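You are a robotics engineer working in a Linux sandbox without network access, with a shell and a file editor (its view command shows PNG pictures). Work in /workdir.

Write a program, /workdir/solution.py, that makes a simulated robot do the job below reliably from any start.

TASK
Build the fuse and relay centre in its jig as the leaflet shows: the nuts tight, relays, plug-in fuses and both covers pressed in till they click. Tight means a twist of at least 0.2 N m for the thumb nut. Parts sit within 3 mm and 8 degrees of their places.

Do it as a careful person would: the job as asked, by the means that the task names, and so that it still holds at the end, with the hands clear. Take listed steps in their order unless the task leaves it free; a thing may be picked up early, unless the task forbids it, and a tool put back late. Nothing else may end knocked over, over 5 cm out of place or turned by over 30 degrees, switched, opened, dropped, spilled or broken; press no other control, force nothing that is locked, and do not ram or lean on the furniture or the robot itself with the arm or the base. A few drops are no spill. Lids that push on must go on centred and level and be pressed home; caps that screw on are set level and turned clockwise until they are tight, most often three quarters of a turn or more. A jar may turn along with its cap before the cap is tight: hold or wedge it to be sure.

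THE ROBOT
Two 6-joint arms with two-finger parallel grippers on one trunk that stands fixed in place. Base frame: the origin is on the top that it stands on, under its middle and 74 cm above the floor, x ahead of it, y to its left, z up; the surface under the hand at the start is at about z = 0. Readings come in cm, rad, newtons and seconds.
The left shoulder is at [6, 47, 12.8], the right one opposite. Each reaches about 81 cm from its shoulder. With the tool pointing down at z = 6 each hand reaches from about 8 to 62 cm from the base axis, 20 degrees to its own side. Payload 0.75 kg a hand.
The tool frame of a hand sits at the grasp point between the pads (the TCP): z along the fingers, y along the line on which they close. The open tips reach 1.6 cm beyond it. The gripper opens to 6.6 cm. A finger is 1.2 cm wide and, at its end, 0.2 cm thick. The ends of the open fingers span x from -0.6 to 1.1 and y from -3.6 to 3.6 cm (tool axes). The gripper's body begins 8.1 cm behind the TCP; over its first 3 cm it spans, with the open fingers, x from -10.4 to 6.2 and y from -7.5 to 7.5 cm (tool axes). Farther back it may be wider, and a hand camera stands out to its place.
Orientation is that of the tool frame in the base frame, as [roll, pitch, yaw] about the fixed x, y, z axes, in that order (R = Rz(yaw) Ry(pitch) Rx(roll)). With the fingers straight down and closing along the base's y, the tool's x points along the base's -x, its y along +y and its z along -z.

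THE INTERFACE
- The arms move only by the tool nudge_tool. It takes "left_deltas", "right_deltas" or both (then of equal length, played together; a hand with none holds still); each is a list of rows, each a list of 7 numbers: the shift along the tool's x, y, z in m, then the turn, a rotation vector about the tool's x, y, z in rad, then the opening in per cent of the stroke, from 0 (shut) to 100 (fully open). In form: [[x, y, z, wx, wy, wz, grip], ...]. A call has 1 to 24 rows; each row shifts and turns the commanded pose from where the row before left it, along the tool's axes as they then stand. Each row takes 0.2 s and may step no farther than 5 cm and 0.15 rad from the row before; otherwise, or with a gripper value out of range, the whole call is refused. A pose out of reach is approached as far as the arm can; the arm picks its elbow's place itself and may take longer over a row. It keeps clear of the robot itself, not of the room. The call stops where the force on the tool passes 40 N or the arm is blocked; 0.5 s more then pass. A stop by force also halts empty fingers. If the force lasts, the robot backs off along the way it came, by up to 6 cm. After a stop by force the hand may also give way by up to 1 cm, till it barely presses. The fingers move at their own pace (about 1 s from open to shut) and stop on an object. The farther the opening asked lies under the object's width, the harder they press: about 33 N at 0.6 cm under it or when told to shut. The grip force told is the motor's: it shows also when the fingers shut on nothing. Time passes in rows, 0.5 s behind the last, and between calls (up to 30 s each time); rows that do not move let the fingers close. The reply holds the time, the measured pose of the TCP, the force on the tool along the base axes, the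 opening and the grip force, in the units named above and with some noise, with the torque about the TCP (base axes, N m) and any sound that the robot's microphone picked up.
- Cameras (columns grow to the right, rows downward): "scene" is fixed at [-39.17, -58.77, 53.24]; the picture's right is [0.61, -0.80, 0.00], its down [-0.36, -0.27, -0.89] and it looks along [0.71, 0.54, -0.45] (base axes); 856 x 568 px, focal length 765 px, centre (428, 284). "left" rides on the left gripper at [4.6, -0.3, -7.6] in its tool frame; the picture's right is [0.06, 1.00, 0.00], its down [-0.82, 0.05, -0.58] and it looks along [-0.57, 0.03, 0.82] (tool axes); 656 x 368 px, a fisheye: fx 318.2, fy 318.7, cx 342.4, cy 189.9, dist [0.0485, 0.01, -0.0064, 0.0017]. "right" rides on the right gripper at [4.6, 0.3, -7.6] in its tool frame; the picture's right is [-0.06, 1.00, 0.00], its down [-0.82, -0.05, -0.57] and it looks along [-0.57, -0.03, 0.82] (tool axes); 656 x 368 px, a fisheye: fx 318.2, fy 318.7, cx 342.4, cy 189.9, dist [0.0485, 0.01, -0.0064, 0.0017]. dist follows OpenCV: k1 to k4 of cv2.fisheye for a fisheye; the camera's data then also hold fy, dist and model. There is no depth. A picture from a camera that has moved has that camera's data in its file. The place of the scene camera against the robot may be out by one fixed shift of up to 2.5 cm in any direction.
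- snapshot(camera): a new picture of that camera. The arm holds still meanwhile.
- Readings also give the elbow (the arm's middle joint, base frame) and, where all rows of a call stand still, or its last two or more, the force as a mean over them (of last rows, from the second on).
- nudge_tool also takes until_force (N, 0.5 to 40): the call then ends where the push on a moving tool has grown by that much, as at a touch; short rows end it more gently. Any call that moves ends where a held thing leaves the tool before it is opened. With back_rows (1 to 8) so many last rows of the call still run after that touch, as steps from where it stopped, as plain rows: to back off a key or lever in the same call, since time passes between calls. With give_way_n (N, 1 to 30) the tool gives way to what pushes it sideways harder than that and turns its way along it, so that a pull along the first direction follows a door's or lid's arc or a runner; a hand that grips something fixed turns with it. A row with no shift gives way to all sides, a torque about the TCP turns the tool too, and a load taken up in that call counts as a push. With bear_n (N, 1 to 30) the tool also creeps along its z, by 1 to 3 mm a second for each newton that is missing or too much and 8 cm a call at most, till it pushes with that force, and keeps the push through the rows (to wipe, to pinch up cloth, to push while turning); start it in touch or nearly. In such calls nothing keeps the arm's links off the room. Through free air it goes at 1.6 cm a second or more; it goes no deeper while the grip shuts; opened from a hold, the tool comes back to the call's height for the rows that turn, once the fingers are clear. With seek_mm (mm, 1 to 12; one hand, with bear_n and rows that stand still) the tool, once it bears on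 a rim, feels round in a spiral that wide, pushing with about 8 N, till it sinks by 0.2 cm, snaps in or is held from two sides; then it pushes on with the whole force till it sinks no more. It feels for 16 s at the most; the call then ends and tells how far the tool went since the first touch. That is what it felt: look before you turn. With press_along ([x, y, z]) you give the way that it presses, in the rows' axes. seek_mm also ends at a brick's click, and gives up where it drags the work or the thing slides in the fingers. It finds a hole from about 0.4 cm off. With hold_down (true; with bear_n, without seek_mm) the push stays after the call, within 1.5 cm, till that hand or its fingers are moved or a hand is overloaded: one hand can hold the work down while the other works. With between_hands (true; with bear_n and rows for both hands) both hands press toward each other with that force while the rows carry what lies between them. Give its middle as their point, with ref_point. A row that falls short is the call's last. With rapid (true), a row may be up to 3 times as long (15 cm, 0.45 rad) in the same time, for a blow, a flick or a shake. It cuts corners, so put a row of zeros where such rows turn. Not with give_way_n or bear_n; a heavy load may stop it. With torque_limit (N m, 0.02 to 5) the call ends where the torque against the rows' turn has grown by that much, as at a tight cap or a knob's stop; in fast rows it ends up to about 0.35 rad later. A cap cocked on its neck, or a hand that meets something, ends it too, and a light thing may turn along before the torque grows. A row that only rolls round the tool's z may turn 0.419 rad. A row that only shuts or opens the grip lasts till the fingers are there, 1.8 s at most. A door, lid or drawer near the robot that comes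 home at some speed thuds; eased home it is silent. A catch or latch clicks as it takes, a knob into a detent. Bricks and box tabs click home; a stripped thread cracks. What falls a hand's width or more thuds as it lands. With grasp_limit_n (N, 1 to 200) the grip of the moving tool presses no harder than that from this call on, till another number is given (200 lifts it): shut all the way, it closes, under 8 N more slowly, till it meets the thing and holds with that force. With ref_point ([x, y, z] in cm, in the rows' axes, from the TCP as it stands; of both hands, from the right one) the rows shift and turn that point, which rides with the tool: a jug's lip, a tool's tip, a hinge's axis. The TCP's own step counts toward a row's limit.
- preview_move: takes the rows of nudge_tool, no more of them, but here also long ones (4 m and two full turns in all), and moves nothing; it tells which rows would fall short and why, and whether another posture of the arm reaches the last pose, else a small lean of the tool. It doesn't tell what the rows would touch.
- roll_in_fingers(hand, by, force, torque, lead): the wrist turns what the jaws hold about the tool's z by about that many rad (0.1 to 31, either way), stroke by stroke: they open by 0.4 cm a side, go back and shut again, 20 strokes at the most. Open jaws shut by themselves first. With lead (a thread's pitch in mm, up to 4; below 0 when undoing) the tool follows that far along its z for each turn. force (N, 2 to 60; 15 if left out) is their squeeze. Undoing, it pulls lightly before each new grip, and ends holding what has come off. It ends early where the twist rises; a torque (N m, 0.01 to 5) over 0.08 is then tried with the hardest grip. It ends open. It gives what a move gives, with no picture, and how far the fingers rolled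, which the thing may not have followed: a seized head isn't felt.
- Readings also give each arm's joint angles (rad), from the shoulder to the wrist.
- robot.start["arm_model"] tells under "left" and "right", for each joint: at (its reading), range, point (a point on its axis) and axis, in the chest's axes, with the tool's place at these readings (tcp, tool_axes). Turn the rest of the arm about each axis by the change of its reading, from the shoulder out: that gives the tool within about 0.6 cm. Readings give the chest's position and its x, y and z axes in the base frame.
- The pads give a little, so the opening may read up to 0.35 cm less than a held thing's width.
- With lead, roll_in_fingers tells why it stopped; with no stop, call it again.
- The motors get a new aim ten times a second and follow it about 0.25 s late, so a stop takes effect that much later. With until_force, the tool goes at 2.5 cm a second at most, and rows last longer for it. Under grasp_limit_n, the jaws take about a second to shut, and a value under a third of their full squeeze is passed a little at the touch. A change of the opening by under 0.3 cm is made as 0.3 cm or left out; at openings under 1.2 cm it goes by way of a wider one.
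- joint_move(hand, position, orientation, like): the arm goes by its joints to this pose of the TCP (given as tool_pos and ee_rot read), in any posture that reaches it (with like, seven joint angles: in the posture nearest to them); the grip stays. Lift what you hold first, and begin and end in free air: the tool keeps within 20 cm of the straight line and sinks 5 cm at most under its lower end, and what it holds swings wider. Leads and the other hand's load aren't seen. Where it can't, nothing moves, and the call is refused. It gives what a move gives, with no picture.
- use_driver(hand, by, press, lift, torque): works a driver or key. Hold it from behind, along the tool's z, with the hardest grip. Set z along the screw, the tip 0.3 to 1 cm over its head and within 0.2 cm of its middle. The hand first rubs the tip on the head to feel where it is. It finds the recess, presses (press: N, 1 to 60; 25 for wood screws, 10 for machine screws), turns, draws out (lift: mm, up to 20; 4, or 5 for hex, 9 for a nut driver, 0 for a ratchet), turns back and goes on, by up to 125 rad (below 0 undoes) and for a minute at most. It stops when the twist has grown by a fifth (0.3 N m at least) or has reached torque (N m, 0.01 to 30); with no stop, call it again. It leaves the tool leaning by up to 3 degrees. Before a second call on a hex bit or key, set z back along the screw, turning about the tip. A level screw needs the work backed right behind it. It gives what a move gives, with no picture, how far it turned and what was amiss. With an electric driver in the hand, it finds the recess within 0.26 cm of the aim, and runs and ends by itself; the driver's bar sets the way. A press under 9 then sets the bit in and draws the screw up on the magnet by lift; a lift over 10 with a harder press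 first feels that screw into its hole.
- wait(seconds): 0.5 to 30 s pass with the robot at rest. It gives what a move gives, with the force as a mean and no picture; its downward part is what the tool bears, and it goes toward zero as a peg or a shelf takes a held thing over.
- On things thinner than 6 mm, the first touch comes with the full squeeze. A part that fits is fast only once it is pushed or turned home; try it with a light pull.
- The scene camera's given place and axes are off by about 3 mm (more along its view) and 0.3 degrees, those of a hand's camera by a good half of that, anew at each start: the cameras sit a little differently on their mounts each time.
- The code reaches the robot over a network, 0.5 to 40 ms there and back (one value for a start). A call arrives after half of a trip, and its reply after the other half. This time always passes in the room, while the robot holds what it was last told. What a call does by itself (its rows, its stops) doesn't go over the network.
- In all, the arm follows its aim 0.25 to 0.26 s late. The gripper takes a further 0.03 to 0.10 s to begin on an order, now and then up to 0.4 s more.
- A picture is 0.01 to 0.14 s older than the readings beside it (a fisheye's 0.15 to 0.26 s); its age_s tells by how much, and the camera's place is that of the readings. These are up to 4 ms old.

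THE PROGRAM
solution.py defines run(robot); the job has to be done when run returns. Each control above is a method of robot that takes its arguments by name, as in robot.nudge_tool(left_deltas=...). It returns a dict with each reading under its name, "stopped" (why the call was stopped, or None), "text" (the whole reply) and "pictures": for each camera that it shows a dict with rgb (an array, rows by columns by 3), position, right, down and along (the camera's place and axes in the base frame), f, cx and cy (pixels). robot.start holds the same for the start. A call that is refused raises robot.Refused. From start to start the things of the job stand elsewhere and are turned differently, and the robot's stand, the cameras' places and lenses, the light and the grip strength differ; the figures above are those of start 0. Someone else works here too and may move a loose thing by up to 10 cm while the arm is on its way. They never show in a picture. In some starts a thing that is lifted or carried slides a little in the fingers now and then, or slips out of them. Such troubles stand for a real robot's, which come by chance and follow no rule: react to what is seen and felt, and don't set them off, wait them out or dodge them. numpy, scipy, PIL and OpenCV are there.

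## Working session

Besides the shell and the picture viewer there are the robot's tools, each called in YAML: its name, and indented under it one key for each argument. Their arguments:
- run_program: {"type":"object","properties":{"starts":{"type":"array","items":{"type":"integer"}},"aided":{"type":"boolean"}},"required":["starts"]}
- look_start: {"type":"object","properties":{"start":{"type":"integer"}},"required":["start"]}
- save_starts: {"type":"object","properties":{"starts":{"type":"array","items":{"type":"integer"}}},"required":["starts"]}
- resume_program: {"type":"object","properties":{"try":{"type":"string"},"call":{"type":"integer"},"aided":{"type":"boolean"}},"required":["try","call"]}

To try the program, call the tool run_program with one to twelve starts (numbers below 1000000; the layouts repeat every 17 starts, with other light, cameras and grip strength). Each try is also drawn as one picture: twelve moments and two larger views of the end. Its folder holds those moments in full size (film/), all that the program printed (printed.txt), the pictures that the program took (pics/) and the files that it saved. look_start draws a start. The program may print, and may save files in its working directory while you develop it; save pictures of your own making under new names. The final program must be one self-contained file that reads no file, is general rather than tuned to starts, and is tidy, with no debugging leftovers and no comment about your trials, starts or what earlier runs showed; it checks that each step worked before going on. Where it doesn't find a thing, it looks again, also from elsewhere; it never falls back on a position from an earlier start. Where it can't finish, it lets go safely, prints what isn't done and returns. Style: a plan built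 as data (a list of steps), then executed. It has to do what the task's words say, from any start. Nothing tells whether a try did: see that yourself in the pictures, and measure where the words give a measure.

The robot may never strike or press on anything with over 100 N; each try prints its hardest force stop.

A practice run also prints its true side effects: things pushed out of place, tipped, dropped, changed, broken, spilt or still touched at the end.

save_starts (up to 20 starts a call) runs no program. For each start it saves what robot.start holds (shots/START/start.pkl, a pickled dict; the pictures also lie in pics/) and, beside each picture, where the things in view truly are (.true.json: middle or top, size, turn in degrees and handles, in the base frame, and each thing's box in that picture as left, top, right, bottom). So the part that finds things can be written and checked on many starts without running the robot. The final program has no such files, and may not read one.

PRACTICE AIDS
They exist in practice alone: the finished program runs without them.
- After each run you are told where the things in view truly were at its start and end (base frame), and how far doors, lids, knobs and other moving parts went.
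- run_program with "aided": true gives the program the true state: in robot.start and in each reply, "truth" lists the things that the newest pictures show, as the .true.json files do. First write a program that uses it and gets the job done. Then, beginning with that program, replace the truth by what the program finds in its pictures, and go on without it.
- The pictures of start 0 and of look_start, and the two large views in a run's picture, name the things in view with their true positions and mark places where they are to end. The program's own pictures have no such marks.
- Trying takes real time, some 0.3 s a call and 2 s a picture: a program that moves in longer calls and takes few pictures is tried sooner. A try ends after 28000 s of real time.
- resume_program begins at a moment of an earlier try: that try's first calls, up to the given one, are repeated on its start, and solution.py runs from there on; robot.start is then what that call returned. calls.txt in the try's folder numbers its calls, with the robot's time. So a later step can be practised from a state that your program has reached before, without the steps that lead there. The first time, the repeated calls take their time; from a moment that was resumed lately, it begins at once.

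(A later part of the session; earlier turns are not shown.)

```bash
cd /workdir && cat src/50_arm.py src/70_bench.py
```

```text
# ---------------------------------------------------------------- moving an arm

FULL_OPENING = 6.6
# How much torque a joint gives for each radian that it is kept from its aim, in N cm.
JOINT_STIFFNESS = 34000.0
# Turning a joint back through its slack costs more accuracy than it gains, unless it is off by more than this.
LEAST_REVERSAL = np.array([1.0, 2.5, 2.0, 2.0, 2.0, 3.0]) / 1000


class Trouble(Exception):
    """A step did not work; the bench is looked over and the step is tried again."""


class Stopped(Trouble):
    """The robot ended a move early."""


class Arm:
    """One arm with its camera.

    The joints sag and stick, so each is aimed past its goal by its slack, and they read wrong by
    offsets that calibrate() finds. All poses that go in or come out are true ones.
    """

    def __init__(self, robot, hand):
        self.robot, self.hand = robot, hand
        self.side = 1 if hand == "left" else -1
        self.read_kin = Kinematics(robot.start["arm_model"][hand], np.array(robot.start["chest position"]))
        self.kin = copy.copy(self.read_kin)
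        self.offsets = np.zeros(6)
        self.sounds = []
        self.read(robot.start)
        self.read_mount = inv(self.kin.forward(self.q)) @ View(robot.start["pictures"][hand]).read_pose
        self.mount = self.finger_mount = self.read_mount
        self.grip = FULL_OPENING
        self.lose_aim()
        self.held = self.hold = self.in_hand = None

    def read(self, reply):
        """Takes over a reply; the joint readings are coarse, so they are made to agree with the tool's position."""
        rough = self.kin.from_reading(reply[self.hand + "_joint angles"])
        gap = reply[self.hand + "_tool_pos"] - self.read_kin.forward(rough)[:3, 3]
        self.q = rough + np.linalg.lstsq(self.read_kin.jacobian(rough)[:3], gap, rcond=0.03)[0]
        self.opening = reply[self.hand + "_grip_width"]
        self.force = np.array(reply[self.hand + "_ft_force"])
        self.torque = np.array(reply[self.hand + "_ft_torque"])
        self.sounds += [line for line in reply.get("text", "").splitlines() if line.startswith("heard")]
        self.reply = reply

    @property
    def joints(self):
        return self.q + self.offsets

    @property
    def tool(self):
        return self.kin.forward(self.joints)

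    def reach(self, pose):
        """Joint angles for a pose, or None unless the arm has room to move there."""
        q = self.kin.inverse(pose)
        if q is not None and self.kin.margin(q) > 0.15 and q[2] > 0.55 and 0.35 < q[4] < 2.05:
            return q
        return None

    @staticmethod
    def effort(q):
        """How awkward a posture is: the arm stretched, the wrist straight or folded, the forearm rolled."""
        return 3 * max(0.0, 0.9 - q[2]) + max(0.0, 0.7 - q[4]) + 2 * max(0.0, q[4] - 1.85) + 0.15 * abs(q[3]) + 0.05 * abs(q[5])

    def slack(self, q):
        """How far each joint sags from its aim, and how far to either side of that it sticks."""
        frames = self.kin.frames(q)
        reach = math.hypot(*(frames[4][:2, 3] - self.kin.shoulder[:2]))
        sag = np.array([0.0, 0.65 * reach - 6.0, 5.0, 0.0, 0.0, 0.0])
        stick = np.array([2.0, 0.22 * reach + 8.5, 9.0, 4.5, 6.5, 4.0])
        return sag / 1000 + self.bias, stick / 1000

    def nudge(self, steps, **options):
        """Plays steps of the tool, each a shift and a turn in its own axes."""
        percent = float(np.clip(self.grip / FULL_OPENING * 100, 0, 100))
        rows = [[*(np.array(step[:3]) / 100).tolist(), *map(float, step[3:]), percent] for step in steps]
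        for first in range(0, len(rows), 24):
            self.read(self.robot.nudge_tool(**{self.hand + "_deltas": rows[first:first + 24]}, **options))
            if self.reply["stopped"] or "out of reach" in self.reply["text"]:
                self.lose_aim()
                raise Stopped(self.reply["stopped"] or "the arm fell short")

    def drive(self, aims, rests=0, **options):
        """Takes the motors' aims through a list of joint angles."""
        steps, pending = [], list(aims)[::-1]
        while pending:
            step = to_twist(inv(self.kin.forward(self.aim)) @ self.kin.forward(pending[-1]))
            count = math.ceil(max(norm(step[:3]) / 4.5, norm(step[3:]) / 0.145))
            if count > 1:
                pending += list(np.linspace(pending[-1], self.aim, count + 1)[1:-1])
            else:
                steps.append(step)
                self.aim = pending.pop()
        self.nudge(steps + [np.zeros(6)] * rests, **options)

    def follow(self, path, free=True, **options):
        """Takes the joints through a list of angles. In free air, what they end off by is learnt for the next move."""
        start = here = self.joints
        aims, driven = [self.aim], np.zeros(6, bool)
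        for goal in path:
            moving = np.abs(goal - here) > np.where((goal - here) * self.sides < 0, LEAST_REVERSAL, 6e-4)
            self.sides, driven = np.where(moving, np.sign(goal - here), self.sides), driven | moving
            sag, stick = self.slack(goal - self.offsets)
            aims.append(np.where(driven, goal - self.offsets - sag + self.sides * stick, aims[-1]))
            here = np.where(moving, goal, here)
        self.drive(aims[1:], **options)
        if free:
            moved = (self.joints - start) * np.sign(here - start) > 0.003
            self.bias += np.where(moved, 0.7, 0.4 * driven) * np.clip(self.joints - path[-1], -0.02, 0.02)

    def lose_aim(self):
        """Guesses the aim after a call in which the robot chose it."""
        self.bias, self.sides = np.zeros(6), np.zeros(6)
        self.aim, self.aim_known = self.q - self.slack(self.q)[0], False

    def aim_anew(self):
        """Gives the arm a known aim again, where it stands."""
        self.lose_aim()
        pose = self.read_kin.forward(self.aim)
        self.read(self.robot.joint_move(hand=self.hand, position=pose[:3, 3].tolist(), like=self.kin.to_reading(self.aim),
                                        orientation=Rotation.from_matrix(pose[:3, :3]).as_euler("xyz").tolist()))
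        self.aim_known = True

    def move(self, goal, step=3.0, **options):
        """Moves the tool straight to a pose."""
        path, origin = [self.joints], self.tool
        gap = to_twist(inv(origin) @ goal)
        count = int(max(norm(gap[:3]) / step, norm(gap[3:]) / 0.12)) + 1
        for share in np.arange(1, count + 1) / count:
            q = self.kin.inverse(origin @ from_twist(gap * share), path[-1])
            if q is None or self.kin.margin(q) < 0.02 or np.abs(q - path[-1]).max() > 0.6:
                raise Trouble("the arm cannot go straight there")
            path.append(q)
        self.follow(path[1:], **options)

    def lower(self, goal, heights, free=True):
        """Comes down toward a pose step by step, so that each joint keeps to one side of its slack."""
        for height in heights:
            self.move(raised(goal, height), 1.5, free=free)
            if free and self.miss(goal)[2] < -height - 0.5:
                self.bias = np.zeros(6)
                raise Trouble("something is in the way")

    def rise(self, height):
        """Goes straight up or down, or by the shoulder alone where the arm is too far stretched for that."""
        if not self.aim_known:
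            self.aim_anew()
        q = self.kin.inverse(raised(self.tool, height), self.joints)
        if q is None or q[2] < 0.4 or self.kin.margin(q) < 0.03 or abs(q[4]) < 0.2:
            self.follow([self.joints + (0, height / self.kin.jacobian(self.joints)[2, 1], 0, 0, 0, 0)], free=False)
        else:
            self.move(raised(self.tool, height), 1.5, free=False)

    def hang(self, position):
        """Aims the joints at the middle of their slack for this place of the tool, so that it goes along with a thing."""
        q = self.kin.inverse(make_pose(self.tool, position), self.joints) - self.offsets
        self.drive([np.append((q - self.slack(q)[0])[:5], self.aim[5])])

    def roll(self, angle, **options):
        count = int(abs(angle) / 0.4) + 1
        self.aim = self.aim + (0, 0, 0, 0, 0, angle)
        self.nudge([(0, 0, 0, 0, 0, angle / count)] * count, **options)

    def bear_down(self, touching, force):
        """Pushes down with about this force, by aiming the shoulder and the elbow on from where they were at the touch."""
        levers = -self.kin.jacobian(self.joints)[2] * (0, 1, 0.6, 0, 0, 0)
        self.drive([touching + levers * force / JOINT_STIFFNESS], rests=1)

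    def feel_for_hole(self, force, radius):
        down = (self.tool[:3, :3].T @ -UP).tolist()
        with contextlib.suppress(Stopped):
            self.nudge([np.zeros(6)] * 12, bear_n=force, seek_mm=10 * radius, press_along=down)
        self.aim_anew()

    def swing(self, start, goal):
        """Joint angles along the way on which all joints turn evenly."""
        coarse = [self.kin.forward(q) for q in np.linspace(start, goal, 9)]
        gaps = [to_twist(inv(a) @ b) for a, b in zip(coarse, coarse[1:])]
        count = int(8 * max(max(norm(gap[:3]) / 4.0, norm(gap[3:]) / 0.135) for gap in gaps)) + 1
        return list(np.linspace(start, goal, count + 1)[1:])

    def miss(self, goal, point=TIP):
        """How far a point of the tool still has to go."""
        return apply(goal, point) - apply(self.tool, point)

        self.grip = opening
        self.nudge([np.zeros(6)])

    def look(self):
        self.read(self.robot.wait(seconds=0.5))
        view = View(self.robot.snapshot(camera=self.hand)["pictures"][self.hand])
        view.q, view.opening = self.q, self.opening
        self.place(view)
        return view

    def place(self, view):
        """Gives a view its true pose and blanks out the fingers."""
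        view.tool = self.kin.forward(view.q + self.offsets)
        view.pose = view.tool @ self.mount
        seen_tool = view.pose @ inv(self.finger_mount)
        fingers = [solid.moved(seen_tool) for solid in finger_solids(view.opening, 0.1)]
        view.free = view.in_lens & (1 - view.cover(fingers))


def viewpoint(point, distance, yaw, tilt):
    """The tool's pose that has a point in the camera's clear view, beyond the fingertips."""
    pose = tool_down((0, 0, 0), yaw, tilt)
    pose[:3, 3] = np.asarray(point) - apply(pose, np.array([4.6, 0.0, -7.6]) + distance * unit([-0.36, 0.0, 0.93]))
    return pose
# ---------------------------------------------------------------- the bench and the ways over it

class Bench:
    """What stands on the table, and how an arm gets about among it."""

    def __init__(self, robot):
        self.robot = robot
        self.arms = {hand: Arm(robot, hand) for hand in ("left", "right")}
        self.box = None
        self.parts, self.false_spots = [], []
        self.fixtures = [Thing(POLE, np.eye(4))]
        self.fixtures += [Thing(ARM_BASE, shift(*arm.kin.shoulder[:2])) for arm in self.arms.values()]
        self.unknown = [Thing(FAR_SIDE, np.eye(4))]

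    def things(self, *but):
        but += tuple(arm.held for arm in self.arms.values())
        return [thing for thing in [self.box, *self.fixtures, *self.unknown, *self.parts] if thing and thing not in but]

    def hiders(self, point, *but):
        """What may stand between a camera and this point."""
        return [thing.bodies for thing in self.things(*but) if thing.shape.opaque and thing.near(point, 8 + thing.shape.high[2])]

    def loose(self, kind):
        return [part for part in self.parts if part.kind is kind and not part.fitted]

    def room(self, arm, q, opening, things, loaded=False):
        """How much room the hand and the forearm have to spare: among things, and over the table."""
        frames = arm.kin.frames(q)
        points, margins = hand_points(opening), HAND_MARGINS
        if loaded:
            load = apply(arm.in_hand, arm.held.kind.points)
            points, margins = np.vstack([points, load]), np.concatenate([margins, np.full(len(load), 0.15)])
        points = np.vstack([apply(frames[-1], points), np.linspace(frames[2][:3, 3], frames[4][:3, 3], 9)])
        margins = np.concatenate([margins, np.full(9, 4.5)])
        return clearance(things, points, margins), float(np.min(points[:, 2] - margins))

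    def way(self, arm, goal):
        """The lowest way to these joint angles that keeps clear of everything, or else the roomiest."""
        things, start = self.things(), arm.joints
        opening = arm.opening if arm.held else max(arm.opening, arm.grip)

        def room(q):
            return min(self.room(arm, q, opening, things, bool(arm.held)))

        def lifted(q, angle):
            return q - (0.0, min(angle, max(0.0, q[1] + 1.0)), 0.0, 0.0, 0.0, 0.0)

        def unfolded(q, angle):
            return q - (0.0, 0.3 * angle, angle, 0.0, -min(angle, max(0.0, 1.9 - q[4])), 0.0)

        def tucked(q):
            return np.array([q[0], -0.3, 1.6, q[3], q[4], q[5]])

        ways = [[start, goal]]
        for angle in (0.07, 0.15, 0.25, 0.4, 0.6):
            ends = [[lifted(q, angle), *([unfolded(q, 1.5 * angle)] if q[2] > 2.0 else [])] for q in (start, goal)]
            ways += [[start, a, b, goal] for a in ends[0] for b in ends[1]]
        ways += [[start, by(start, 0.2), tucked(start), tucked(goal), by(goal, 0.2), goal] for by in (lifted, unfolded)]
        first, last = room(start), room(goal)
        least, best = 2.4, None
        for stops in ways:
            path = [q for a, b in zip(stops, stops[1:]) for q in arm.swing(a, b)]
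            probes = [q for a, b in zip([start] + path, path) for q in ((a + b) / 2, b)]
            tips = np.array([arm.kin.forward(q)[:3, 3] for q in [start] + probes])
            gone = np.cumsum(np.linalg.norm(np.diff(tips, axis=0), axis=1) + 0.2)
            wanted = np.minimum(np.minimum(first + 0.15 * gone, last + 0.15 * (gone[-1] - gone)) - 0.4, 2.5)
            short = 0.0
            for q, want in zip(probes, wanted):
                spare = room(q)
                short = max(short, want - spare, 9.0 * (spare < min(first, last, 0.0) - 0.3))
                if short > least - 0.2:
                    break
            else:
                least, best = short, path
            if least < 0.2:
                break
        if best is None:
            raise Trouble("no free way")
        return best

    def travel(self, arm, pose):
        goal = arm.kin.inverse(pose)
        if goal is None:
            raise Trouble("out of reach")
        for other in self.arms.values():
            if other is not arm and other.tool[1, 3] * other.side < 45 and pose[1, 3] * arm.side < 45:
                self.park(other)
        if not arm.aim_known:
            arm.aim_anew()
        arm.follow(self.way(arm, goal))

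    def park(self, arm):
        self.travel(arm, tool_down((28.0, 52.0 * arm.side, 24.0)))
```

```bash
cd /workdir && cat src/72_startup.py src/74_stock.py src/75_plan.py
```

```text
# ---------------------------------------------------------------- getting ready

# Places to look from, for the left arm: the point, its distance, and the tool's yaw and tilt in degrees.
BOX_VIEWS = [((31, 2, 3), 33, 20, -5), ((31, 6, 3), 22, 60, -22), ((31, 10, 3), 21, 0, -22), ((31, 6, 3), 21, -10, 15),
             ((31, 6, 3), 21, -80, 10), ((31, 6, 3), 21, -150, -40), ((31, 6, 3), 22, 130, -40)]

TABLE_VIEWS = [((8, 20, 0), 36, 120, -35), ((32, 38, 0), 36, 120, -35), ((62, 38, 0), 36, 120, -35),
               ((62, 44, 0), 36, 150, -35), ((50, 50, 0), 36, -90, -21), ((44, 26, 0), 36, -90, -21),
               ((32, 26, 0), 36, -120, -21), ((26, 44, 0), 36, -120, -35), ((14, 8, 0), 36, -150, -35)]


def unfold(bench):
    """Draws both hands back from the leaflet and parks them."""
    for arm in bench.arms.values():
        arm.aim_anew()
        arm.move(make_pose(arm.tool, (26.0, arm.tool[1, 3] + 3 * arm.side, 26.0)))
        bench.park(arm)


def look_round(bench, arm, places):
    views = []
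    for (x, y, z), distance, yaw, tilt in places:
        point = np.array([x, y * arm.side, z])
        pose = viewpoint(point, distance, heading(point - arm.kin.shoulder) + arm.side * yaw * DEG, tilt * DEG)
        if arm.reach(pose) is not None:
            bench.travel(arm, pose)
            views.append(arm.look())
    return views


def calibrate_arms(bench):
    """Looks at the box from all round with each hand; gives the pictures."""
    sightings, views, box = [], {}, None
    for arm in bench.arms.values():
        views[arm] = look_round(bench, arm, BOX_VIEWS)
        find_fingers(arm, views[arm])
        for view in views[arm]:
            arm.place(view)
            fit = search_box(view)
            if fit.score > 0.55 and fit.seen > 150:
                sightings.append((arm, view.q, inv(view.pose) @ fit.pose))
                box = fit.pose
        if sum(sighting[0] is arm for sighting in sightings) < 3:
            raise Trouble("the box was not found")
    box, _ = calibrate(sightings, box)
    bench.box = Thing(BOX, box)
    for arm in views:
        for view in views[arm]:
            arm.place(view)
    return sum(views.values(), [])
# ---------------------------------------------------------------- taking stock of the parts

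def best_views(bench, views, point, count=3):
    """The pictures that show a point best, from different sides."""
    around, hiders = point + np.c_[circle(0, 0, 1.3, 8), np.full(8, 0.4)], bench.hiders(point)
    merits, chosen = {}, []
    for view in views:
        eye = view.pose[:3, 3]
        clear = view.shows(view.project(around)) & ~np.any([bodies.hide(around, eye) for bodies in hiders] + [np.zeros(8, bool)], 0)
        if clear.sum() > 3:
            merits[view] = clear.mean() ** 2 * max(0.05, view.steepness(point)) / norm(eye - point)
    while merits and len(chosen) < count:
        chosen.append(max(merits, key=merits.get))
        merits = {view: merit * min(1.0, 0.4 + 1.5 * angle_between(view.pose[:3, 3] - point, chosen[-1].pose[:3, 3] - point))
                  for view, merit in merits.items() if view is not chosen[-1]}
    return chosen


def take_stock(bench, views, kinds, region=TABLE):
    """Adds the small parts of these kinds that the pictures show and that are not yet on the list."""
    found = []
    for merit, kind, place in spots(views, kinds, bench.things(), region):
        lacking = NEEDED[kind] - sum(part.kind is kind for part in bench.parts)
        rivals = [part.merit for part in found if part.kind is kind and part.merit > merit]
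        if merit < 0.3 or len(rivals) >= lacking or any(part.kind is kind and norm(part.core - place) < 1.8 for part in found):
            continue
        if any(kind is other and norm(place - where) < 1.5 for other, where in bench.false_spots):
            continue
        fit = recognise(best_views(bench, views, place), kind, place, bench.things())
        found.append(Part(kind, fit.pose, fit.score))
        found[-1].merit = merit * min(1.0, fit.score / 0.45) ** 2
    for part in sorted(found, key=lambda part: -part.merit):
        if part.merit > 0.12 and sum(other.kind is part.kind for other in bench.parts) < NEEDED[part.kind]:
            if all(other.bodies.distance(part.core[None])[0] > 0.3 for other in bench.parts):
                bench.parts.append(part)
                log("  stock", part.kind.name, part.core.round(1), "merit %.2f score %.2f" % (part.merit, part.score))  # DEV


def find_covers(bench, views):
    for kind in COVERS:
        if not any(part.kind is kind for part in bench.parts):
            fit = find_standing(views, kind.shape, kind.shape.solids, bench.things(), range(0, 180, 5))
            if fit.score > 0.12:
                bench.parts.append(Part(kind, fit.pose, fit.score))
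            log("  stock", kind.name, fit.pose[:3, 3].round(1), "score %.2f" % fit.score)  # DEV


def survey(bench, views=()):
    """Looks the whole table over and lists the loose parts anew; the first time, also what else stands there."""
    views = list(views)
    for arm in sorted(bench.arms.values(), key=lambda arm: arm.tool[1, 3] * arm.side):
        views += look_round(bench, arm, TABLE_VIEWS if bench.unknown else BOX_VIEWS[:3] + TABLE_VIEWS)
    if bench.unknown:
        bench.unknown = []
        for shape, yaws in ((POCKET_TRAY, range(-90, 90, 3)), (PEG_TRAY, range(-90, 90, 3)), (LEAFLET, range(-40, 41, 2))):
            bench.fixtures.append(Thing(shape, find_standing(views, shape, shape.solids[:1], bench.things(), yaws).pose))
    bench.parts = [part for part in bench.parts if part.fitted]
    find_covers(bench, views)
    take_stock(bench, views, [kind for kind in NEEDED if kind not in COVERS])


def view_places(bench, arm, point, distance, *but):
    """Poses from which the camera sees a point: (pose, direction toward the camera, cost)."""
    things, hiders, places = bench.things(), bench.hiders(point, *but), []
    around = point + np.c_[circle(0, 0, 1.2, 8), np.full(8, 0.3)]
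    for tilt in (-35, -21, -5, 10, 25):
        for yaw in range(-150, 151, 30):
            pose = viewpoint(point, distance, heading(point - arm.kin.shoulder) + yaw * DEG, tilt * DEG)
            q = arm.reach(pose)
            if q is not None and min(bench.room(arm, q, FULL_OPENING, things)) > 1.0:
                eye = (pose @ arm.mount)[:3, 3]
                hidden = np.any([bodies.hide(around, eye) for bodies in hiders] + [np.zeros(8, bool)], axis=0).mean()
                places.append((pose, unit(eye - point), arm.effort(q) + 3 * hidden + 0.15 * abs(q[5] - arm.q[5])))
    return places


def look_closely(bench, arm, point, distance, earlier, *but):
    """A picture of a point from straight above, or else from a side that the earlier ones did not show."""
    def cost(place):
        apart = [angle_between(place[1], view.pose[:3, 3] - point) for view in earlier]
        return place[2] + (3 * max(0.0, 0.85 - min(apart)) if apart else 2 * angle_between(place[1], UP))

    arm.grip = FULL_OPENING
    for farther in (0, 5, 12):
        places = view_places(bench, arm, point, distance + farther, *but)
        if len(places) > 3:
            break
    if not places:
        raise Trouble("it cannot be seen from anywhere")
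    bench.travel(arm, min(places, key=cost)[0])
    return arm.look()


def nearest_arm(bench, point, preferred, reach=64):
    """The preferred arm, unless the point lies far on the other's side."""
    return preferred if norm(point[:2] - preferred.kin.shoulder[:2]) < reach else bench.arms["left" if point[1] > 0 else "right"]


def square_about(point, half):
    return (point[0] - half, point[0] + half), (point[1] - half, point[1] + half)


def refit_neighbours(bench, views, part):
    for thing in bench.things(part, bench.box):
        if thing.near(part.core, 7) and thing.shape not in (POLE, ARM_BASE) and not getattr(thing, "fitted", False):
            hiders = bench.hiders(part.core, thing)
            fit = fit_shape(views, thing.shape, thing.pose, thing.pose, (0.4, 0.4, 0.1, 0.01, 0.01, 0.03), (9, 5, 3, 2), hiders)
            if fit.score > 0.35 and fit.seen > 25:
                thing.pose = fit.pose


def examine(bench, arm, part):
    """Finds from close by how a part lies; tells whether it is still there."""
    kind, views, fit = part.kind, [], None
    arm, distance = nearest_arm(bench, part.core, arm), 10 + 2 * kind.shape.radius
    while len(views) < 4:
        views.append(look_closely(bench, arm, part.core, distance, views, part))
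        if len(views) < 2:
            continue
        things = bench.things(part)
        if kind in COVERS:
            fit = refit(views, kind, part.pose, bench.hiders(part.core, part), (0.5, 0.5, 0.2, 0.01, 0.01, 0.05), (0.8, 0.4, 0.2, 0.1))
            fit.doubt = 0.0
        else:
            near = spots(views, [kind], things, square_about(part.core, 4.5))
            near = [place for merit, _, place in near if merit > 0.25 and norm((place - part.core)[:2]) < 2.2]
            if not near and len(views) > 2:
                return False
            fit = recognise(views, kind, near[0] if near else part.core, things)
        log("  examine", kind.name, len(views), apply(fit.pose, kind.core).round(2), "up", fit.pose[2, :3].round(2), "score %.2f doubt %.2f odd %.2f" % (fit.score, fit.doubt, oddness(kind, fit.pose, things)))  # DEV
        if fit.score > kind.clear_score * (1.0, 0.85, 0.6)[len(views) - 2] and fit.doubt < (0.72, 0.85, 1.1)[len(views) - 2]:
            part.pose, part.score, part.known = fit.pose, fit.score, True
            refit_neighbours(bench, views, part)
            return True
    return False


def search(bench, arm, kind, point):
    """Looks for a part round where it was lost."""
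    arm, views = nearest_arm(bench, point, arm), []
    for _ in range(3):
        views.append(look_closely(bench, arm, point * (1, 1, 0) + UP, 32, views))
    if kind in COVERS:
        find_covers(bench, views)
    else:
        take_stock(bench, views, [kind], square_about(point, 16))
# ---------------------------------------------------------------- choosing grips

HOVER = 3.0
STEEPEST = math.cos(58 * DEG)

# A hand at a part: the part's pose as the grip has it, the tool's pose, the opening that clears the part, and the cost.
Hold = namedtuple("Hold", "arm grip pose tool opening cost")
# Taking a part and putting it somewhere; final tells whether that is its place in the box.
Move = namedtuple("Move", "cost take put final")
# What is added to a move's cost when it only turns a part over, and when it does not even do that.
TURNED_OVER, NO_BETTER = 10.0, 20.0


def levelled(tool, core, share):
    """The tool's pose with this share of its sideways lean taken out."""
    closing = tool[:3, 1]
    turn = unit(np.cross(closing, UP)) * -math.asin(closing[2]) * share
    return shift(*core) @ from_twist([0.0, 0.0, 0.0, *turn]) @ shift(*-core) @ tool


def straddles(kind, tool, opening):
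    """Whether the open fingers, at a pose in a part's frame, are clear of that part."""
    return (kind.shape.bodies.distance(apply(tool, hand_points(opening))).min() > 0.02
            and finger_bodies(round(opening, 1)).distance(apply(inv(tool), kind.points)).min() > 0.02)


def try_hold(bench, arm, kind, pose, grip, share, things, taking):
    """A hold, if the arm reaches it and the fingers have room."""
    sunk = apply(pose, kind.shape.corners)[:, 2].min()
    sunk = sunk if sunk < 0.3 else 0.0
    standing = raised(pose, -sunk)
    tool, roll = standing @ grip.pose, abs(pose[2, :3] @ grip.pose[:3, 1])
    if share:
        tool = levelled(tool, apply(standing, kind.core), share)
    if apply(tool, TIP_CORNERS)[:, 2].min() - abs(tool[2, 1]) * grip.width / 2 < 0.08 or tool[2, 2] > -STEEPEST:
        return None
    q = arm.reach(tool)
    if q is None or arm.reach(raised(tool, HOVER)) is None:
        return None
    for play in (1.6, 0.8) if taking else (0.6,):
        opening = grip.width + play + 2 * roll * share
        among, over = bench.room(arm, q, opening, things)
        if among > 0 and over > 0 and straddles(kind, inv(standing) @ tool, opening):
            among = min(among, bench.room(arm, q, grip.width, things)[0])
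            cost = arm.effort(q) + 1 + tool[2, 2] + 0.7 * max(0.0, 1 - among / 0.7) + roll * (1 + 2 * share) + 0.3 * (taking and play < 1)
            return Hold(arm, grip, pose, raised(tool, sunk), opening, cost) if among > 0 else None
    return None


def holds(bench, arm, kind, pose, grips, things, taking):
    """For each of these grips, the best way to take a part at a pose, or else to put it there."""
    found, grips = {}, list(grips)
    axes = np.array([grip.pose[:3, :3] for grip in grips]).reshape(-1, 3, 3)
    for turned in (pose @ turn for turn in kind.turns):
        _, rolls, ups = (turned[2, :3] @ axes).T
        for index in np.flatnonzero((ups < -0.4) & (np.abs(rolls) < 0.72)):
            grip = grips[index]
            for share in (0.0, 0.5, 1.0) if taking and abs(rolls[index]) > 0.1 else (0.0,):
                least = found[grip].cost if grip in found else 99.0
                if 1 + ups[index] + abs(rolls[index]) < least - 0.1:
                    hold = try_hold(bench, arm, kind, turned, grip, share, things, taking)
                    if hold and hold.cost < least:
                        found[grip] = hold
    return found


def cheapest(moves):
    return min((move for move in moves if move), key=lambda move: move.cost, default=None)


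def pair_up(takes, puts, final):
    """The cheapest move by a grip that serves at both ends, or None."""
    return cheapest(Move(take.cost + puts[grip].cost + grip.cost, take, puts[grip], final) for grip, take in takes.items() if grip in puts)


def free_spots(arms, things, count=2):
    """The roomiest places on the table within easy reach of these arms."""
    places = level_grid((10, 53), (-54, 55), 1.5, 2.0).reshape(-1, 3)
    merit = np.minimum(np.min([thing.bodies.distance(places) for thing in things], axis=0), 9.0)
    merit -= 0.3 * np.maximum(0, np.abs(places[:, 1]) - 46)
    for arm in arms:
        away = np.linalg.norm(places[:, :2] - arm.kin.shoulder[:2], axis=1)
        merit -= 0.12 * np.abs(away - 40) + 20 * ((away < 24) | (away > 56))
    chosen = []
    for place in places[np.argsort(-merit)]:
        if len(chosen) < count and all(norm(place - other) > 7 for other in chosen):
            chosen.append(place)
    return chosen


def ways_to_lie(kind, rest, places):
    round_one = len(kind.turns) > 2 and abs(rest[2, 2]) > 0.99
    return [kind.lying(rest, *place[:2], yaw * DEG) for place in places for yaw in range(0, 360, 360 if round_one else 30)]


def best_takes(bench, arm, part, things):
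    takes = holds(bench, arm, part.kind, part.pose, part.kind.grips, things, True)
    return dict(sorted(takes.items(), key=lambda item: item[1].cost + item[0].cost)[:40])


def lay_ready(bench, part, takes, arm, fitter, fittings, things):
    """The best move that lays a part down so that it can be fitted from there, or else at least turns it over."""
    kind, moves = part.kind, []
    places = free_spots({arm, fitter}, things)
    now = np.argmin(leans(kind, part.pose))
    for order, rest in enumerate(kind.rests):
        ranked = []
        for pose in ways_to_lie(kind, rest, places):
            onward = pair_up(holds(bench, fitter, kind, pose, fittings, things, True), fittings, True)
            ranked.append((0.5 * order + (onward.cost if onward else TURNED_OVER if order < now else NO_BETTER), pose))
        for cost, pose in sorted(ranked, key=lambda entry: entry[0]):
            if moves and cost > cheapest(moves).cost - 0.4:
                break
            move = pair_up(takes, holds(bench, arm, kind, pose, takes, things, False), False)
            if move:
                moves.append(move._replace(cost=cost + 0.4 * move.cost))
        if moves and cheapest(moves).cost < TURNED_OVER:
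            break
    return cheapest(moves)


def plan_move(bench, part, goal, fitter, things):
    """The next move that brings a part toward its goal, or None."""
    kind = part.kind
    fittings = holds(bench, fitter, kind, goal, [grip for grip in kind.grips if grip.final], things, False)
    if not fittings:
        return None
    direct = pair_up(holds(bench, fitter, kind, part.pose, fittings, things, True), fittings, True)
    if direct and direct.cost < 3.0:
        return direct
    moves = [direct._replace(cost=direct.cost - 1.5)] if direct else []
    for arm in sorted(bench.arms.values(), key=lambda arm: arm is not fitter):
        takes = {} if arm is not fitter and cheapest(moves) else best_takes(bench, arm, part, things)
        if takes:
            moves.append(lay_ready(bench, part, takes, arm, fitter, fittings, things))
    return cheapest(moves)


def lay_aside(bench, arm, kind, takes, things):
    """The best move by one of these holds that lays a part on any free spot, or None."""
    places = free_spots([arm], things)
    for rest in kind.rests:
        move = cheapest(pair_up(takes, holds(bench, arm, kind, pose, takes, things, False), False) for pose in ways_to_lie(kind, rest, places))
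        if move:
            return move
    return None


def ways_out(bench, arm, part, things):
    """Shifts over the table that bring a part into the open, those that let it be taken first."""
    points, ranked = apply(part.pose, part.kind.points), []
    least = min(clearance(things, points), 0.3) - 0.2
    for way in (apply(rot_z(yaw * DEG), (length, 0.0, 0.0)) for yaw in range(0, 360, 20) for length in (2.0, 4.0, 7.0)):
        if all(clearance(things, points + share * way) > least for share in np.linspace(0, 1, 7)[1:]):
            away = norm((part.core + way - arm.kin.shoulder)[:2])
            ranked.append((0.15 * abs(away - 40) + 0.15 * norm(way) - clearance(things, points + way), way))
    ways = [way for _, way in sorted(ranked, key=lambda entry: entry[0])[:10]]
    return sorted(ways, key=lambda way: not best_takes(bench, arm, Part(part.kind, shift(*way) @ part.pose), things))


def plan_push(bench, arm, part, ways, things, height):
    """A hold with the shut fingertips so high behind a part, and the first of these shifts that it has room for; or None."""
    def behind(way, yaw, tilt):
        tool = tool_down((0, 0, 0), heading(way) + yaw * DEG, tilt * DEG)
        tool[:3, 3] = *(part.core - apply(tool, TIP))[:2], height - apply(tool, TIP_CORNERS)[:, 2].min()
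        while not straddles(part.kind, inv(part.pose) @ tool, 0.0):
            tool = shift(*-0.15 * unit(way)) @ tool
        return shift(*-0.2 * unit(way)) @ tool

    def cost(tool):
        q = arm.reach(tool)
        among = bench.room(arm, q, 0.0, things)[0] if q is not None else -1.0
        return arm.effort(q) + 1 + tool[2, 2] + max(0.0, 1 - among) if among > 0 else math.inf

    for way in ways:
        tools = [behind(way, yaw, tilt) for yaw in range(0, 360, 30) for tilt in range(-30, 31, 15)]
        for tool in sorted(tools, key=lambda tool: cost(tool) - 2 * abs(tool[:3, 1] @ unit(way))):
            if all(cost(shift(*step) @ tool) < math.inf for step in (0 * UP, HOVER * UP, way / 2, way, way + HOVER * UP)):
                return Hold(arm, None, part.pose, tool, 0.0, 0.0), way
    return None
```

```bash
cd /workdir && cat src/40_things.py src/45_kinds.py && cat exp/dev.py exp/rec.py && cat dev/tilts.py
```

```text
# ---------------------------------------------------------------- the hand

def _tapered(low, high, paint="dark", weight=0.0):
    """A solid between two level rectangles, each given as (x range, y range, z)."""
    return Solid(rectangle(*low[:2]), low[2], high[2], paint, weight, rectangle(*high[:2]))


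# A finger's cross-sections from its root to its tip: x range, y range outward from the pad, z.
FINGER = [((-2.0, 2.0), (0.62, 2.8), -7.5), ((-2.8, 2.8), (0.62, 2.8), -5.6), ((-2.8, 2.8), (0.62, 2.8), -4.9),
          ((-2.2, 2.2), (0.55, 2.4), -4.2), ((-1.49, 1.56), (0.36, 1.85), -2.3), ((-0.17, 0.82), (-0.01, 0.16), 1.44)]
HAND_BODY = [block((-3.5, 2.3), 15.0, (-10.5, -8.1)), block((2.3, 6.3), 2.4, (-10.5, -7.6)),
             block((-11.5, -3.5), 5.2, (-14.0, -9.8)), block(7.0, 7.0, (-22.0, -10.5))]


def finger_solids(opening, grow=0.0):
    solids = []
    for side in (1, -1):
        cuts = [((x0 - grow, x1 + grow), (side * (opening / 2 + y0 - grow), side * (opening / 2 + y1 + grow)), z)
                for (x0, x1), (y0, y1), z in FINGER]
        cuts[-1] = (*cuts[-1][:2], cuts[-1][2] + grow)
        solids += [_tapered(a, b, weight=float(b is cuts[-1])) for a, b in zip(cuts, cuts[1:])]
    return solids


FINGER_POINTS = surface_points(finger_solids(0.0)[:len(FINGER) - 1], 0.7)
TIP_CORNERS = np.array([(x, 0.0, FINGER[-1][2]) for x in FINGER[-1][0]])
BODY_POINTS = surface_points(HAND_BODY, 1.8)


def hand_points(opening):
    finger = FINGER_POINTS + (0.0, opening / 2, 0.0)
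    return np.vstack([finger, finger * (1, -1, 1), BODY_POINTS])


@functools.lru_cache(100)
def finger_bodies(opening):
    return Bodies(finger_solids(opening))


# The room that each of these points is given: little at the fingertips, more behind them.
HAND_MARGINS = 0.08 + 0.06 * (FINGER[-1][2] - hand_points(0.0)[:, 2])


# ---------------------------------------------------------------- the fuse box

# The box's frame: origin on the table, x toward the far row, y toward the studs.
DECK, LEDGE = 3.7, 2.75
ROW = 2.6
STUD_COLUMNS = (11.2, 6.1)
WASHER_TOP, STUD_TOP = 4.12, 5.72
POCKET_COLUMNS = (0.24, -3.97, -7.08, -9.68, -12.28)
POCKET_SIZES = ((3.03, 2.83), (2.43, 1.73), (3.14, 1.13), (3.14, 1.13), (3.14, 1.13))


def box_shape():
    solids = [block(10.38, (3.43, 13.74), (LEDGE, DECK)), block(10.38, (-13.74, 2.67), (LEDGE, DECK)),
              block(11.22, 28.44, (0.9, LEDGE), "dark", 0.5), block(15.4, 32.0, (0.0, 0.9), weight=0.0)]
    marks, labels = [], []
    for side in (1, -1):
        for y in STUD_COLUMNS:
            solids += [disc(side * ROW, y, 0.92, (DECK, WASHER_TOP), "bright", 2.0),
                       disc(side * ROW, y, 0.4, (WASHER_TOP, STUD_TOP), "bright")]
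        for y, size in zip(POCKET_COLUMNS, POCKET_SIZES):
            marks.append((rectangle(*size) + (side * ROW, y), DECK, "dark", 1))
            labels.append((side * 0.49, y, DECK, 0.31, 0.5))
        labels.append((side * ROW, 8.7, DECK, 0.35, 1.15))
        for end in (1, -1):
            solids += [block((side * 5.83, side * 6.64), (end * 11.5, end * 15.23), (0.9, 2.23), "blue"),
                       block((side * 3.0, side * 5.83), (end * 14.41, end * 15.23), (0.9, 2.23), "blue")]
    return Shape(solids, marks, labels, 0.4)


BOX = box_shape()


# ---------------------------------------------------------------- what else stands on the table

POLE = Shape([disc(0, 0, 6.0, (0.0, 5.2), weight=0.0), disc(0, 0, 4.8, (5.2, 13.0), weight=0.0), block((-12, 2.5), 5.0, (13.0, 70.0), weight=0.0)])
ARM_BASE = Shape([disc(0, 0, 11.5, (0.0, 1.5), weight=0.0), disc(0, 0, 9.6, (1.5, 17.0), weight=0.0)])


def pocket_tray_shape():
    sizes = [(3.09, 2.88)] * 2 + [(2.5, 1.79)] * 2 + [(3.18, 1.18)] * 6
    marks = [(rectangle(*size) + (5.0 * (i // 3) - 7.5, 5.0 - 5.0 * (i % 3)), 2.36, "dark", 1) for i, size in enumerate(sizes)]
    return Shape([block(21.0, 16.0, (0.0, 2.36), "bright")], marks, step=0.5)


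def peg_tray_shape():
    solids = [block(20.9, 18.9, (0.0, 0.75), "bright")]
    solids += [Solid(rectangle(1.55, 2.4) + (x, 5.42), 0.75, 1.5, "bright") for x in (5.65, 0.42)]
    solids += [Solid(rectangle(2.3, 1.1) + (x, y), 0.75, 1.5, "bright") for x in (6.05, 0.0) for y in (-0.83, -6.21)]
    solids += [disc(-7.0, y, 0.32, (0.75, 1.55), "dark") for y in (-6.93, -2.31, 2.31, 6.93)]
    return Shape(solids, step=0.4)


def leaflet_shape():
    board = Solid(rectangle((-9.4, -9.1), 42.15), 0.17, 26.2, "bright", top_outline=rectangle((5.1, 5.4), 42.15))
    return Shape([block(18.5, 42.15, (0.0, 0.17), "bright"), board], step=0.7)


POCKET_TRAY, PEG_TRAY, LEAFLET = pocket_tray_shape(), peg_tray_shape(), leaflet_shape()
# Until the leaflet has been found, the hands keep out of all the room in which it may stand.
FAR_SIDE = Shape([Solid(rectangle((46, 72), 58), 0, 30, weight=0.0, top_outline=rectangle((61, 72), 58))])
# ---------------------------------------------------------------- the loose parts

TIP = np.array([0.32, 0.0, 1.5])
UPRIGHT, ON_FACE, ON_EDGE, UPSIDE_DOWN = np.eye(4), rot_y(math.pi / 2), rot_x(math.pi / 2), rot_x(math.pi)
QUARTER_TURNS = [rest @ rot_z(yaw) for yaw in (0.0, math.pi / 2)
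                 for rest in (UPRIGHT, UPSIDE_DOWN, ON_FACE, ON_FACE.T, ON_EDGE, ON_EDGE.T)]


class Grip:
    """A way to hold a part: the tool's pose in the part's frame. Only a final grip can fit the part."""

    def __init__(self, pose, width, cost, final):
        self.pose, self.width, self.cost, self.final = pose, width, cost, final


class Kind:
    """A kind of part. Its frame is in its middle, with z up once it is fitted.

    core is the middle of what the fingers take. rests are the ways it lies, the likeliest first.
    turns are the turns about z that leave it looking the same.
    """

    def __init__(self, name, paint, shape, core, rests, grips, turns=2):
        self.name, self.paint, self.shape, self.rests, self.grips = name, paint, shape, rests, grips
        self.core, self.on_box = np.array([0.0, 0.0, core]), shape.against_dark()
        self.turns = [rot_z(2 * math.pi * i / turns) for i in range(turns)]
        self.faint_score, self.clear_score = (0.2, 0.3) if not shape.opaque else (0.17, 0.42) if paint == "plain" else (0.3, 0.52)
        self.points = surface_points(shape.solids, max(0.3, shape.radius / 9))

    def lying(self, rest, x, y, yaw, level=0.0):
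        return shift(x, y, level - apply(rest, self.shape.corners)[:, 2].min()) @ rot_z(yaw) @ rest


def grips_around(core, sides, final_tilts, depths=(0.55, 0.4, 0.25, 0.15, 0.05, -0.05, -0.15)):
    """Grips from all round, for each (yaw, width, cost) of a pair of faces, with the tips so deep past the core."""
    return [Grip(tool_down((0, 0, core), yaw, tilt * DEG) @ shift(*(depth * UP - TIP)), width, cost + 1.5 * (depths[0] - depth),
                 tilt in final_tilts)
            for yaw, width, cost in sides for tilt in sorted({*range(-180, 180, 15), *final_tilts}) for depth in depths]


def plug_kind(name, paint, size, body, pins, labels=()):
    top = size[2] / 2
    solids = [block(*size[:2], (top - body, top), paint)] + [Solid(pin, 0.05 - top, top - body, weight=1.3) for pin in pins]
    sides = [(0.0, size[1], 0.0), (math.pi / 2, size[0], 0.8)]
    rests = [ON_FACE, ON_EDGE, UPRIGHT, UPSIDE_DOWN]
    core = top - body / 2
    return Kind(name, paint, Shape(solids, (), labels, 0.2), core, rests, grips_around(core + 0.15, sides, (0, -15, -30, -38, -45)))


def four_pins(x, y):
    return [circle(i * x, j * y, 0.14, 10) for i in (1, -1) for j in (1, -1)]


def fuse_kind(amps, paint):
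    return plug_kind(f"{amps} A fuse", paint, (0.83, 2.9, 3.4), 2.17, [rectangle(0.08, 0.8) + (0, y) for y in (0.82, -0.82)])


def strip_kind(amps, paint):
    solids, marks = [block(2.64, 1.65, 1.22, paint)], []
    arc = [(2.55 + 0.9 * math.cos(a), 0.9 * math.sin(a)) for a in np.linspace(-2.25, 2.25, 15)]
    for end in (1, -1):
        solids += [disc(end * 2.55, 0, 0.9, (-0.32, -0.18), weight=0.0), block((end * 1.31, end * 2.55), 1.4, (-0.32, -0.18), weight=0.0)]
        for outline in (end * np.array([(1.25, -0.7)] + arc + [(1.25, 0.7)]), circle(end * 2.55, 0, 0.44)):
            marks += [(outline, -0.18, "plain", 1), (outline, -0.32, "plain", -1)]
    grips = grips_around(0.15, [(0.0, 1.62, 0.0)], (0, -15, -30)) + grips_around(0.25, [(math.pi / 2, 2.62, 1.0)], ())
    return Kind(f"{amps} A strip fuse", paint, Shape(solids, marks, step=0.2), 0.0, [UPRIGHT, ON_EDGE, UPSIDE_DOWN], grips)


def busbar_kind():
    solids, marks = [block(1.58, 1.78, (0.36, 0.57), "copper")], []
    for end in (1, -1):
        solids += [disc(0, end * 2.6, 1.0, (-0.7, -0.49), "copper"), block(1.58, (end * 0.89, end * 2.6), (-0.7, -0.49), "copper"),
                   block(1.58, (end * 0.68, end * 0.89), (-0.7, 0.36), "copper")]
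        marks += [(circle(0, end * 2.6, 0.45), -0.49, "plain", 1), (circle(0, end * 2.6, 0.45), -0.7, "plain", -1)]
    grips = grips_around(0.3, [(0.0, 1.78, 0.0)], (0, -15, -30))
    return Kind("busbar", "copper", Shape(solids, marks, step=0.2), 0.0, [UPRIGHT, ON_FACE, UPSIDE_DOWN], grips)


def nut_kind():
    solids = [disc(0, 0, 1.3, (-0.1, 1.05), "red"), disc(0, 0, 0.76, (-1.02, -0.1), weight=0.7)]
    marks = [(circle(0, 0, 0.42), 1.05, "dark", 1), (circle(0, 0, 0.42), -1.02, "dark", -1)]
    grips = grips_around(0.48, [(0.0, 2.6, 0.0)], (), (0.45, 0.25)) + [Grip(tool_down((0, 0, 0.1 + TIP[2])), 2.6, 0.0, True)]
    rests = [UPRIGHT, ON_FACE, rot_y(61 * DEG), UPSIDE_DOWN]
    return Kind("thumb nut", "red", Shape(solids, marks, step=0.2), 0.48, rests, grips, turns=24)


def cover_kind(name, paint, length, height):
    solids = [block(11.05, length, (-height / 2, height / 2), "tint"), block(1.5, 4.9, (height / 2, height / 2 + 1.75), paint, 1.5)]
    grips = [grip for grip in grips_around(height / 2 + 0.9, [(math.pi / 2, 1.6, 0.0)], (0, -15, 15), (0.5, 0.25)) if grip.final]
    return Kind(name, paint, Shape(solids), height / 2 + 0.9, [UPRIGHT], grips)


BUSBAR, NUT = busbar_kind(), nut_kind()
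STRIP_150, STRIP_100 = strip_kind(150, "purple"), strip_kind(100, "bright")
POWER_RELAY = plug_kind("power relay", "dark", (2.58, 2.78, 3.6), 2.52, four_pins(0.5, 0.85), [(0.0, 0.0, 1.8, 0.24, 0.62)])
MICRO_RELAY = plug_kind("micro relay", "plain", (1.48, 2.2, 3.5), 2.43, four_pins(0.3, 0.68), [(0.0, 0.0, 1.75, 0.18, 0.5)])
FUSE_20, FUSE_30, FUSE_40, FUSE_60 = fuse_kind(20, "yellow"), fuse_kind(30, "green"), fuse_kind(40, "orange"), fuse_kind(60, "blue")
STUD_COVER, SOCKET_COVER = cover_kind("stud cover", "red", 11.05, 4.4), cover_kind("socket cover", "dark", 17.05, 3.45)
COVERS = (STUD_COVER, SOCKET_COVER)


class Part(Thing):
    """One loose or fitted part, where it was last seen; it is known while a close look at it still holds."""

    def __init__(self, kind, pose, score=0.0):
        super().__init__(kind.shape, pose)
        self.kind, self.score = kind, score
        self.fitted, self.known, self.troubles, self.lost_at = False, False, 0, None

    @property
    def core(self):
        return apply(self.pose, self.kind.core)
import re, io, glob, json
np.set_printoptions(precision=3,suppress=True,linewidth=200)
_R=[None]; SKIP=[]
def log(*a):
    r=_R[0]; line=' '.join(str(x) for x in a); r.txt.write('%4d %s\n'%(r.n,line)); r.txt.flush()
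    if 'TROUBLE' in line: r.nt=r.__dict__.get('nt',0)+1
def _names():
    G=globals(); N={}
    for n,v in G.items():
        if isinstance(v,(Kind,Shape)) or isinstance(v,type) and v.__module__==__name__: N[id(v)]=('g',n)
        if isinstance(v,Kind):
            N[id(v.shape)]=('s',n)
            for i,g in enumerate(v.grips): N[id(g)]=('grip',n,i)
    return N
class _P(pickle.Pickler):
    def persistent_id(s,o): return ('robot',) if isinstance(o,Rec) else ('hold',) if isinstance(o,Hold) else s.N.get(id(o))
class _U(pickle.Unpickler):
    def persistent_load(s,k):
        G=globals()
        return _R[0] if k[0]=='robot' else None if k[0]=='hold' else G[k[1]] if k[0]=='g' else G[k[1]].shape if k[0]=='s' else G[k[1]].grips[k[2]]
def _key(rep): return '%.1f_%.2f_%.2f_%.2f'%(rep['time'],rep['left_tool_pos'][0],rep['right_tool_pos'][1],rep['right_tool_pos'][0])
def checkpoint(bench,done,step):
    r=bench.robot; rep=r.wait(seconds=0.5)
    for a in bench.arms.values(): a.read(rep); a.reply=None
    os.makedirs('ck',exist_ok=True)
    with open(f'ck/{r.n}.pk','wb') as f:
        p=_P(f); p.N=_names(); p.dump((bench,done,r.n))
    open('/workdir/data/ck_index.txt','a').write(f'{_key(rep)} {os.path.abspath(f"ck/{r.n}.pk")}\n')
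    log('CKPT',step.name if step else 'end','t=%.0f cpu=%.0f real=%.0f'%(rep['time'],time.process_time(),time.time()-r.t0))
def resumed(r):
    if r.start['time']<1: return Bench(r),{}
    idx=[l.split() for l in open('/workdir/data/ck_index.txt')]; k=np.array([float(x) for x in _key(r.start).split('_')])
    path=min(idx[::-1],key=lambda e: np.abs((np.array([float(x) for x in e[0].split('_')])-k)*[.1,1,1,1]).sum())[1]
    bench,done,r.n=_U(open(path,'rb')).load(); log('resumed',path)
    for a in bench.arms.values(): a.read(r.start); a.sides=getattr(a,'sides',np.zeros(6))
    for p in bench.parts: p.__dict__={**vars(Part(p.kind,p.pose)),**vars(p)}
    bench.__dict__={**vars(Bench.__new__(Bench)),**vars(bench)}
    return bench,done
def skipped(step): return any(re.search(s,step.name) for s in SKIP)
_run=run
def run(robot):
    _R[0]=r=Rec(robot,True); r.txt=open('log.txt','w')
    try: _run(r)
    finally: print('END troubles',r.__dict__.get('nt',0),'t=%.0f calls=%d cpu=%.0f real=%.0f'%(r.last['time'],r.n,time.process_time(),time.time()-r.t0))
import pickle, time, os, sys
class Rec:
    """dev wrapper: logs each call and reply (pictures as jpg/png refs)"""
    def __init__(s, robot, keep=False):
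        s.r=robot; s.Refused=robot.Refused; s.start=s.start0=s.last=robot.start; s.n=0; s.keep=keep
        s.f=open('log.pkl','wb'); s.dump('start',{},robot.start,0); s.t0=time.time()
    def dump(s,name,kw,rep,dt):
        rep=dict(rep); pics={}
        for c,p in rep.get('pictures',{}).items():
            p=dict(p); rgb=p.pop('rgb')
            if s.keep or name=='start':
                os.makedirs('im',exist_ok=True)
                p['file']=f'im/{s.n:04d}_{c}.png'; cv2.imwrite(p['file'],rgb[:,:,::-1],[cv2.IMWRITE_PNG_COMPRESSION,1])
            pics[c]=p
        rep['pictures']=pics
        pickle.dump((s.n,name,kw,rep,dt),s.f); s.f.flush()
    def note(s,what,**kw):
        pickle.dump((s.n,'note:'+what,kw,{},0),s.f); s.f.flush()
    def __getattr__(s,name):
        def call(**kw):
            t=time.time()
            try: rep=getattr(s.r,name)(**kw)
            except s.Refused as e:
                s.n+=1; s.dump(name,kw,{'refused':str(e)},time.time()-t); raise
            s.n+=1; s.last=rep if 'time' in rep else s.last; s.dump(name,kw,rep,time.time()-t)
            return rep
        return call
"""python3 dev/tilts.py RUNPREFIX: last truth of each part on the box"""
import sys,glob; sys.path.insert(0,'/workdir/dev')
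from util import *
for run in sorted(glob.glob(f'/workdir/runs/{sys.argv[1]}*')):
    T={}
    for n,name,kw,rep,dt in load(run):
        for t in rep.get('truth') or []:
            c=t.get('centre')
            if c and 26<c[0]<35 and 3.2<c[2]<7 and abs(c[1])<22:
                k=next((k for k in T if k[0]==t['name'] and np.hypot(k[1]-c[0],k[2]-c[1])<1),(t['name'],c[0],c[1])); T[k]=t
    print(run[-11:],' '.join('%s%.1f/%d'%(t['name'][:2],t['centre'][2],t['tilt']) for k,t in sorted(T.items(),key=lambda e:(e[0][0],-round(e[0][2]/2),-e[0][1]))))
```

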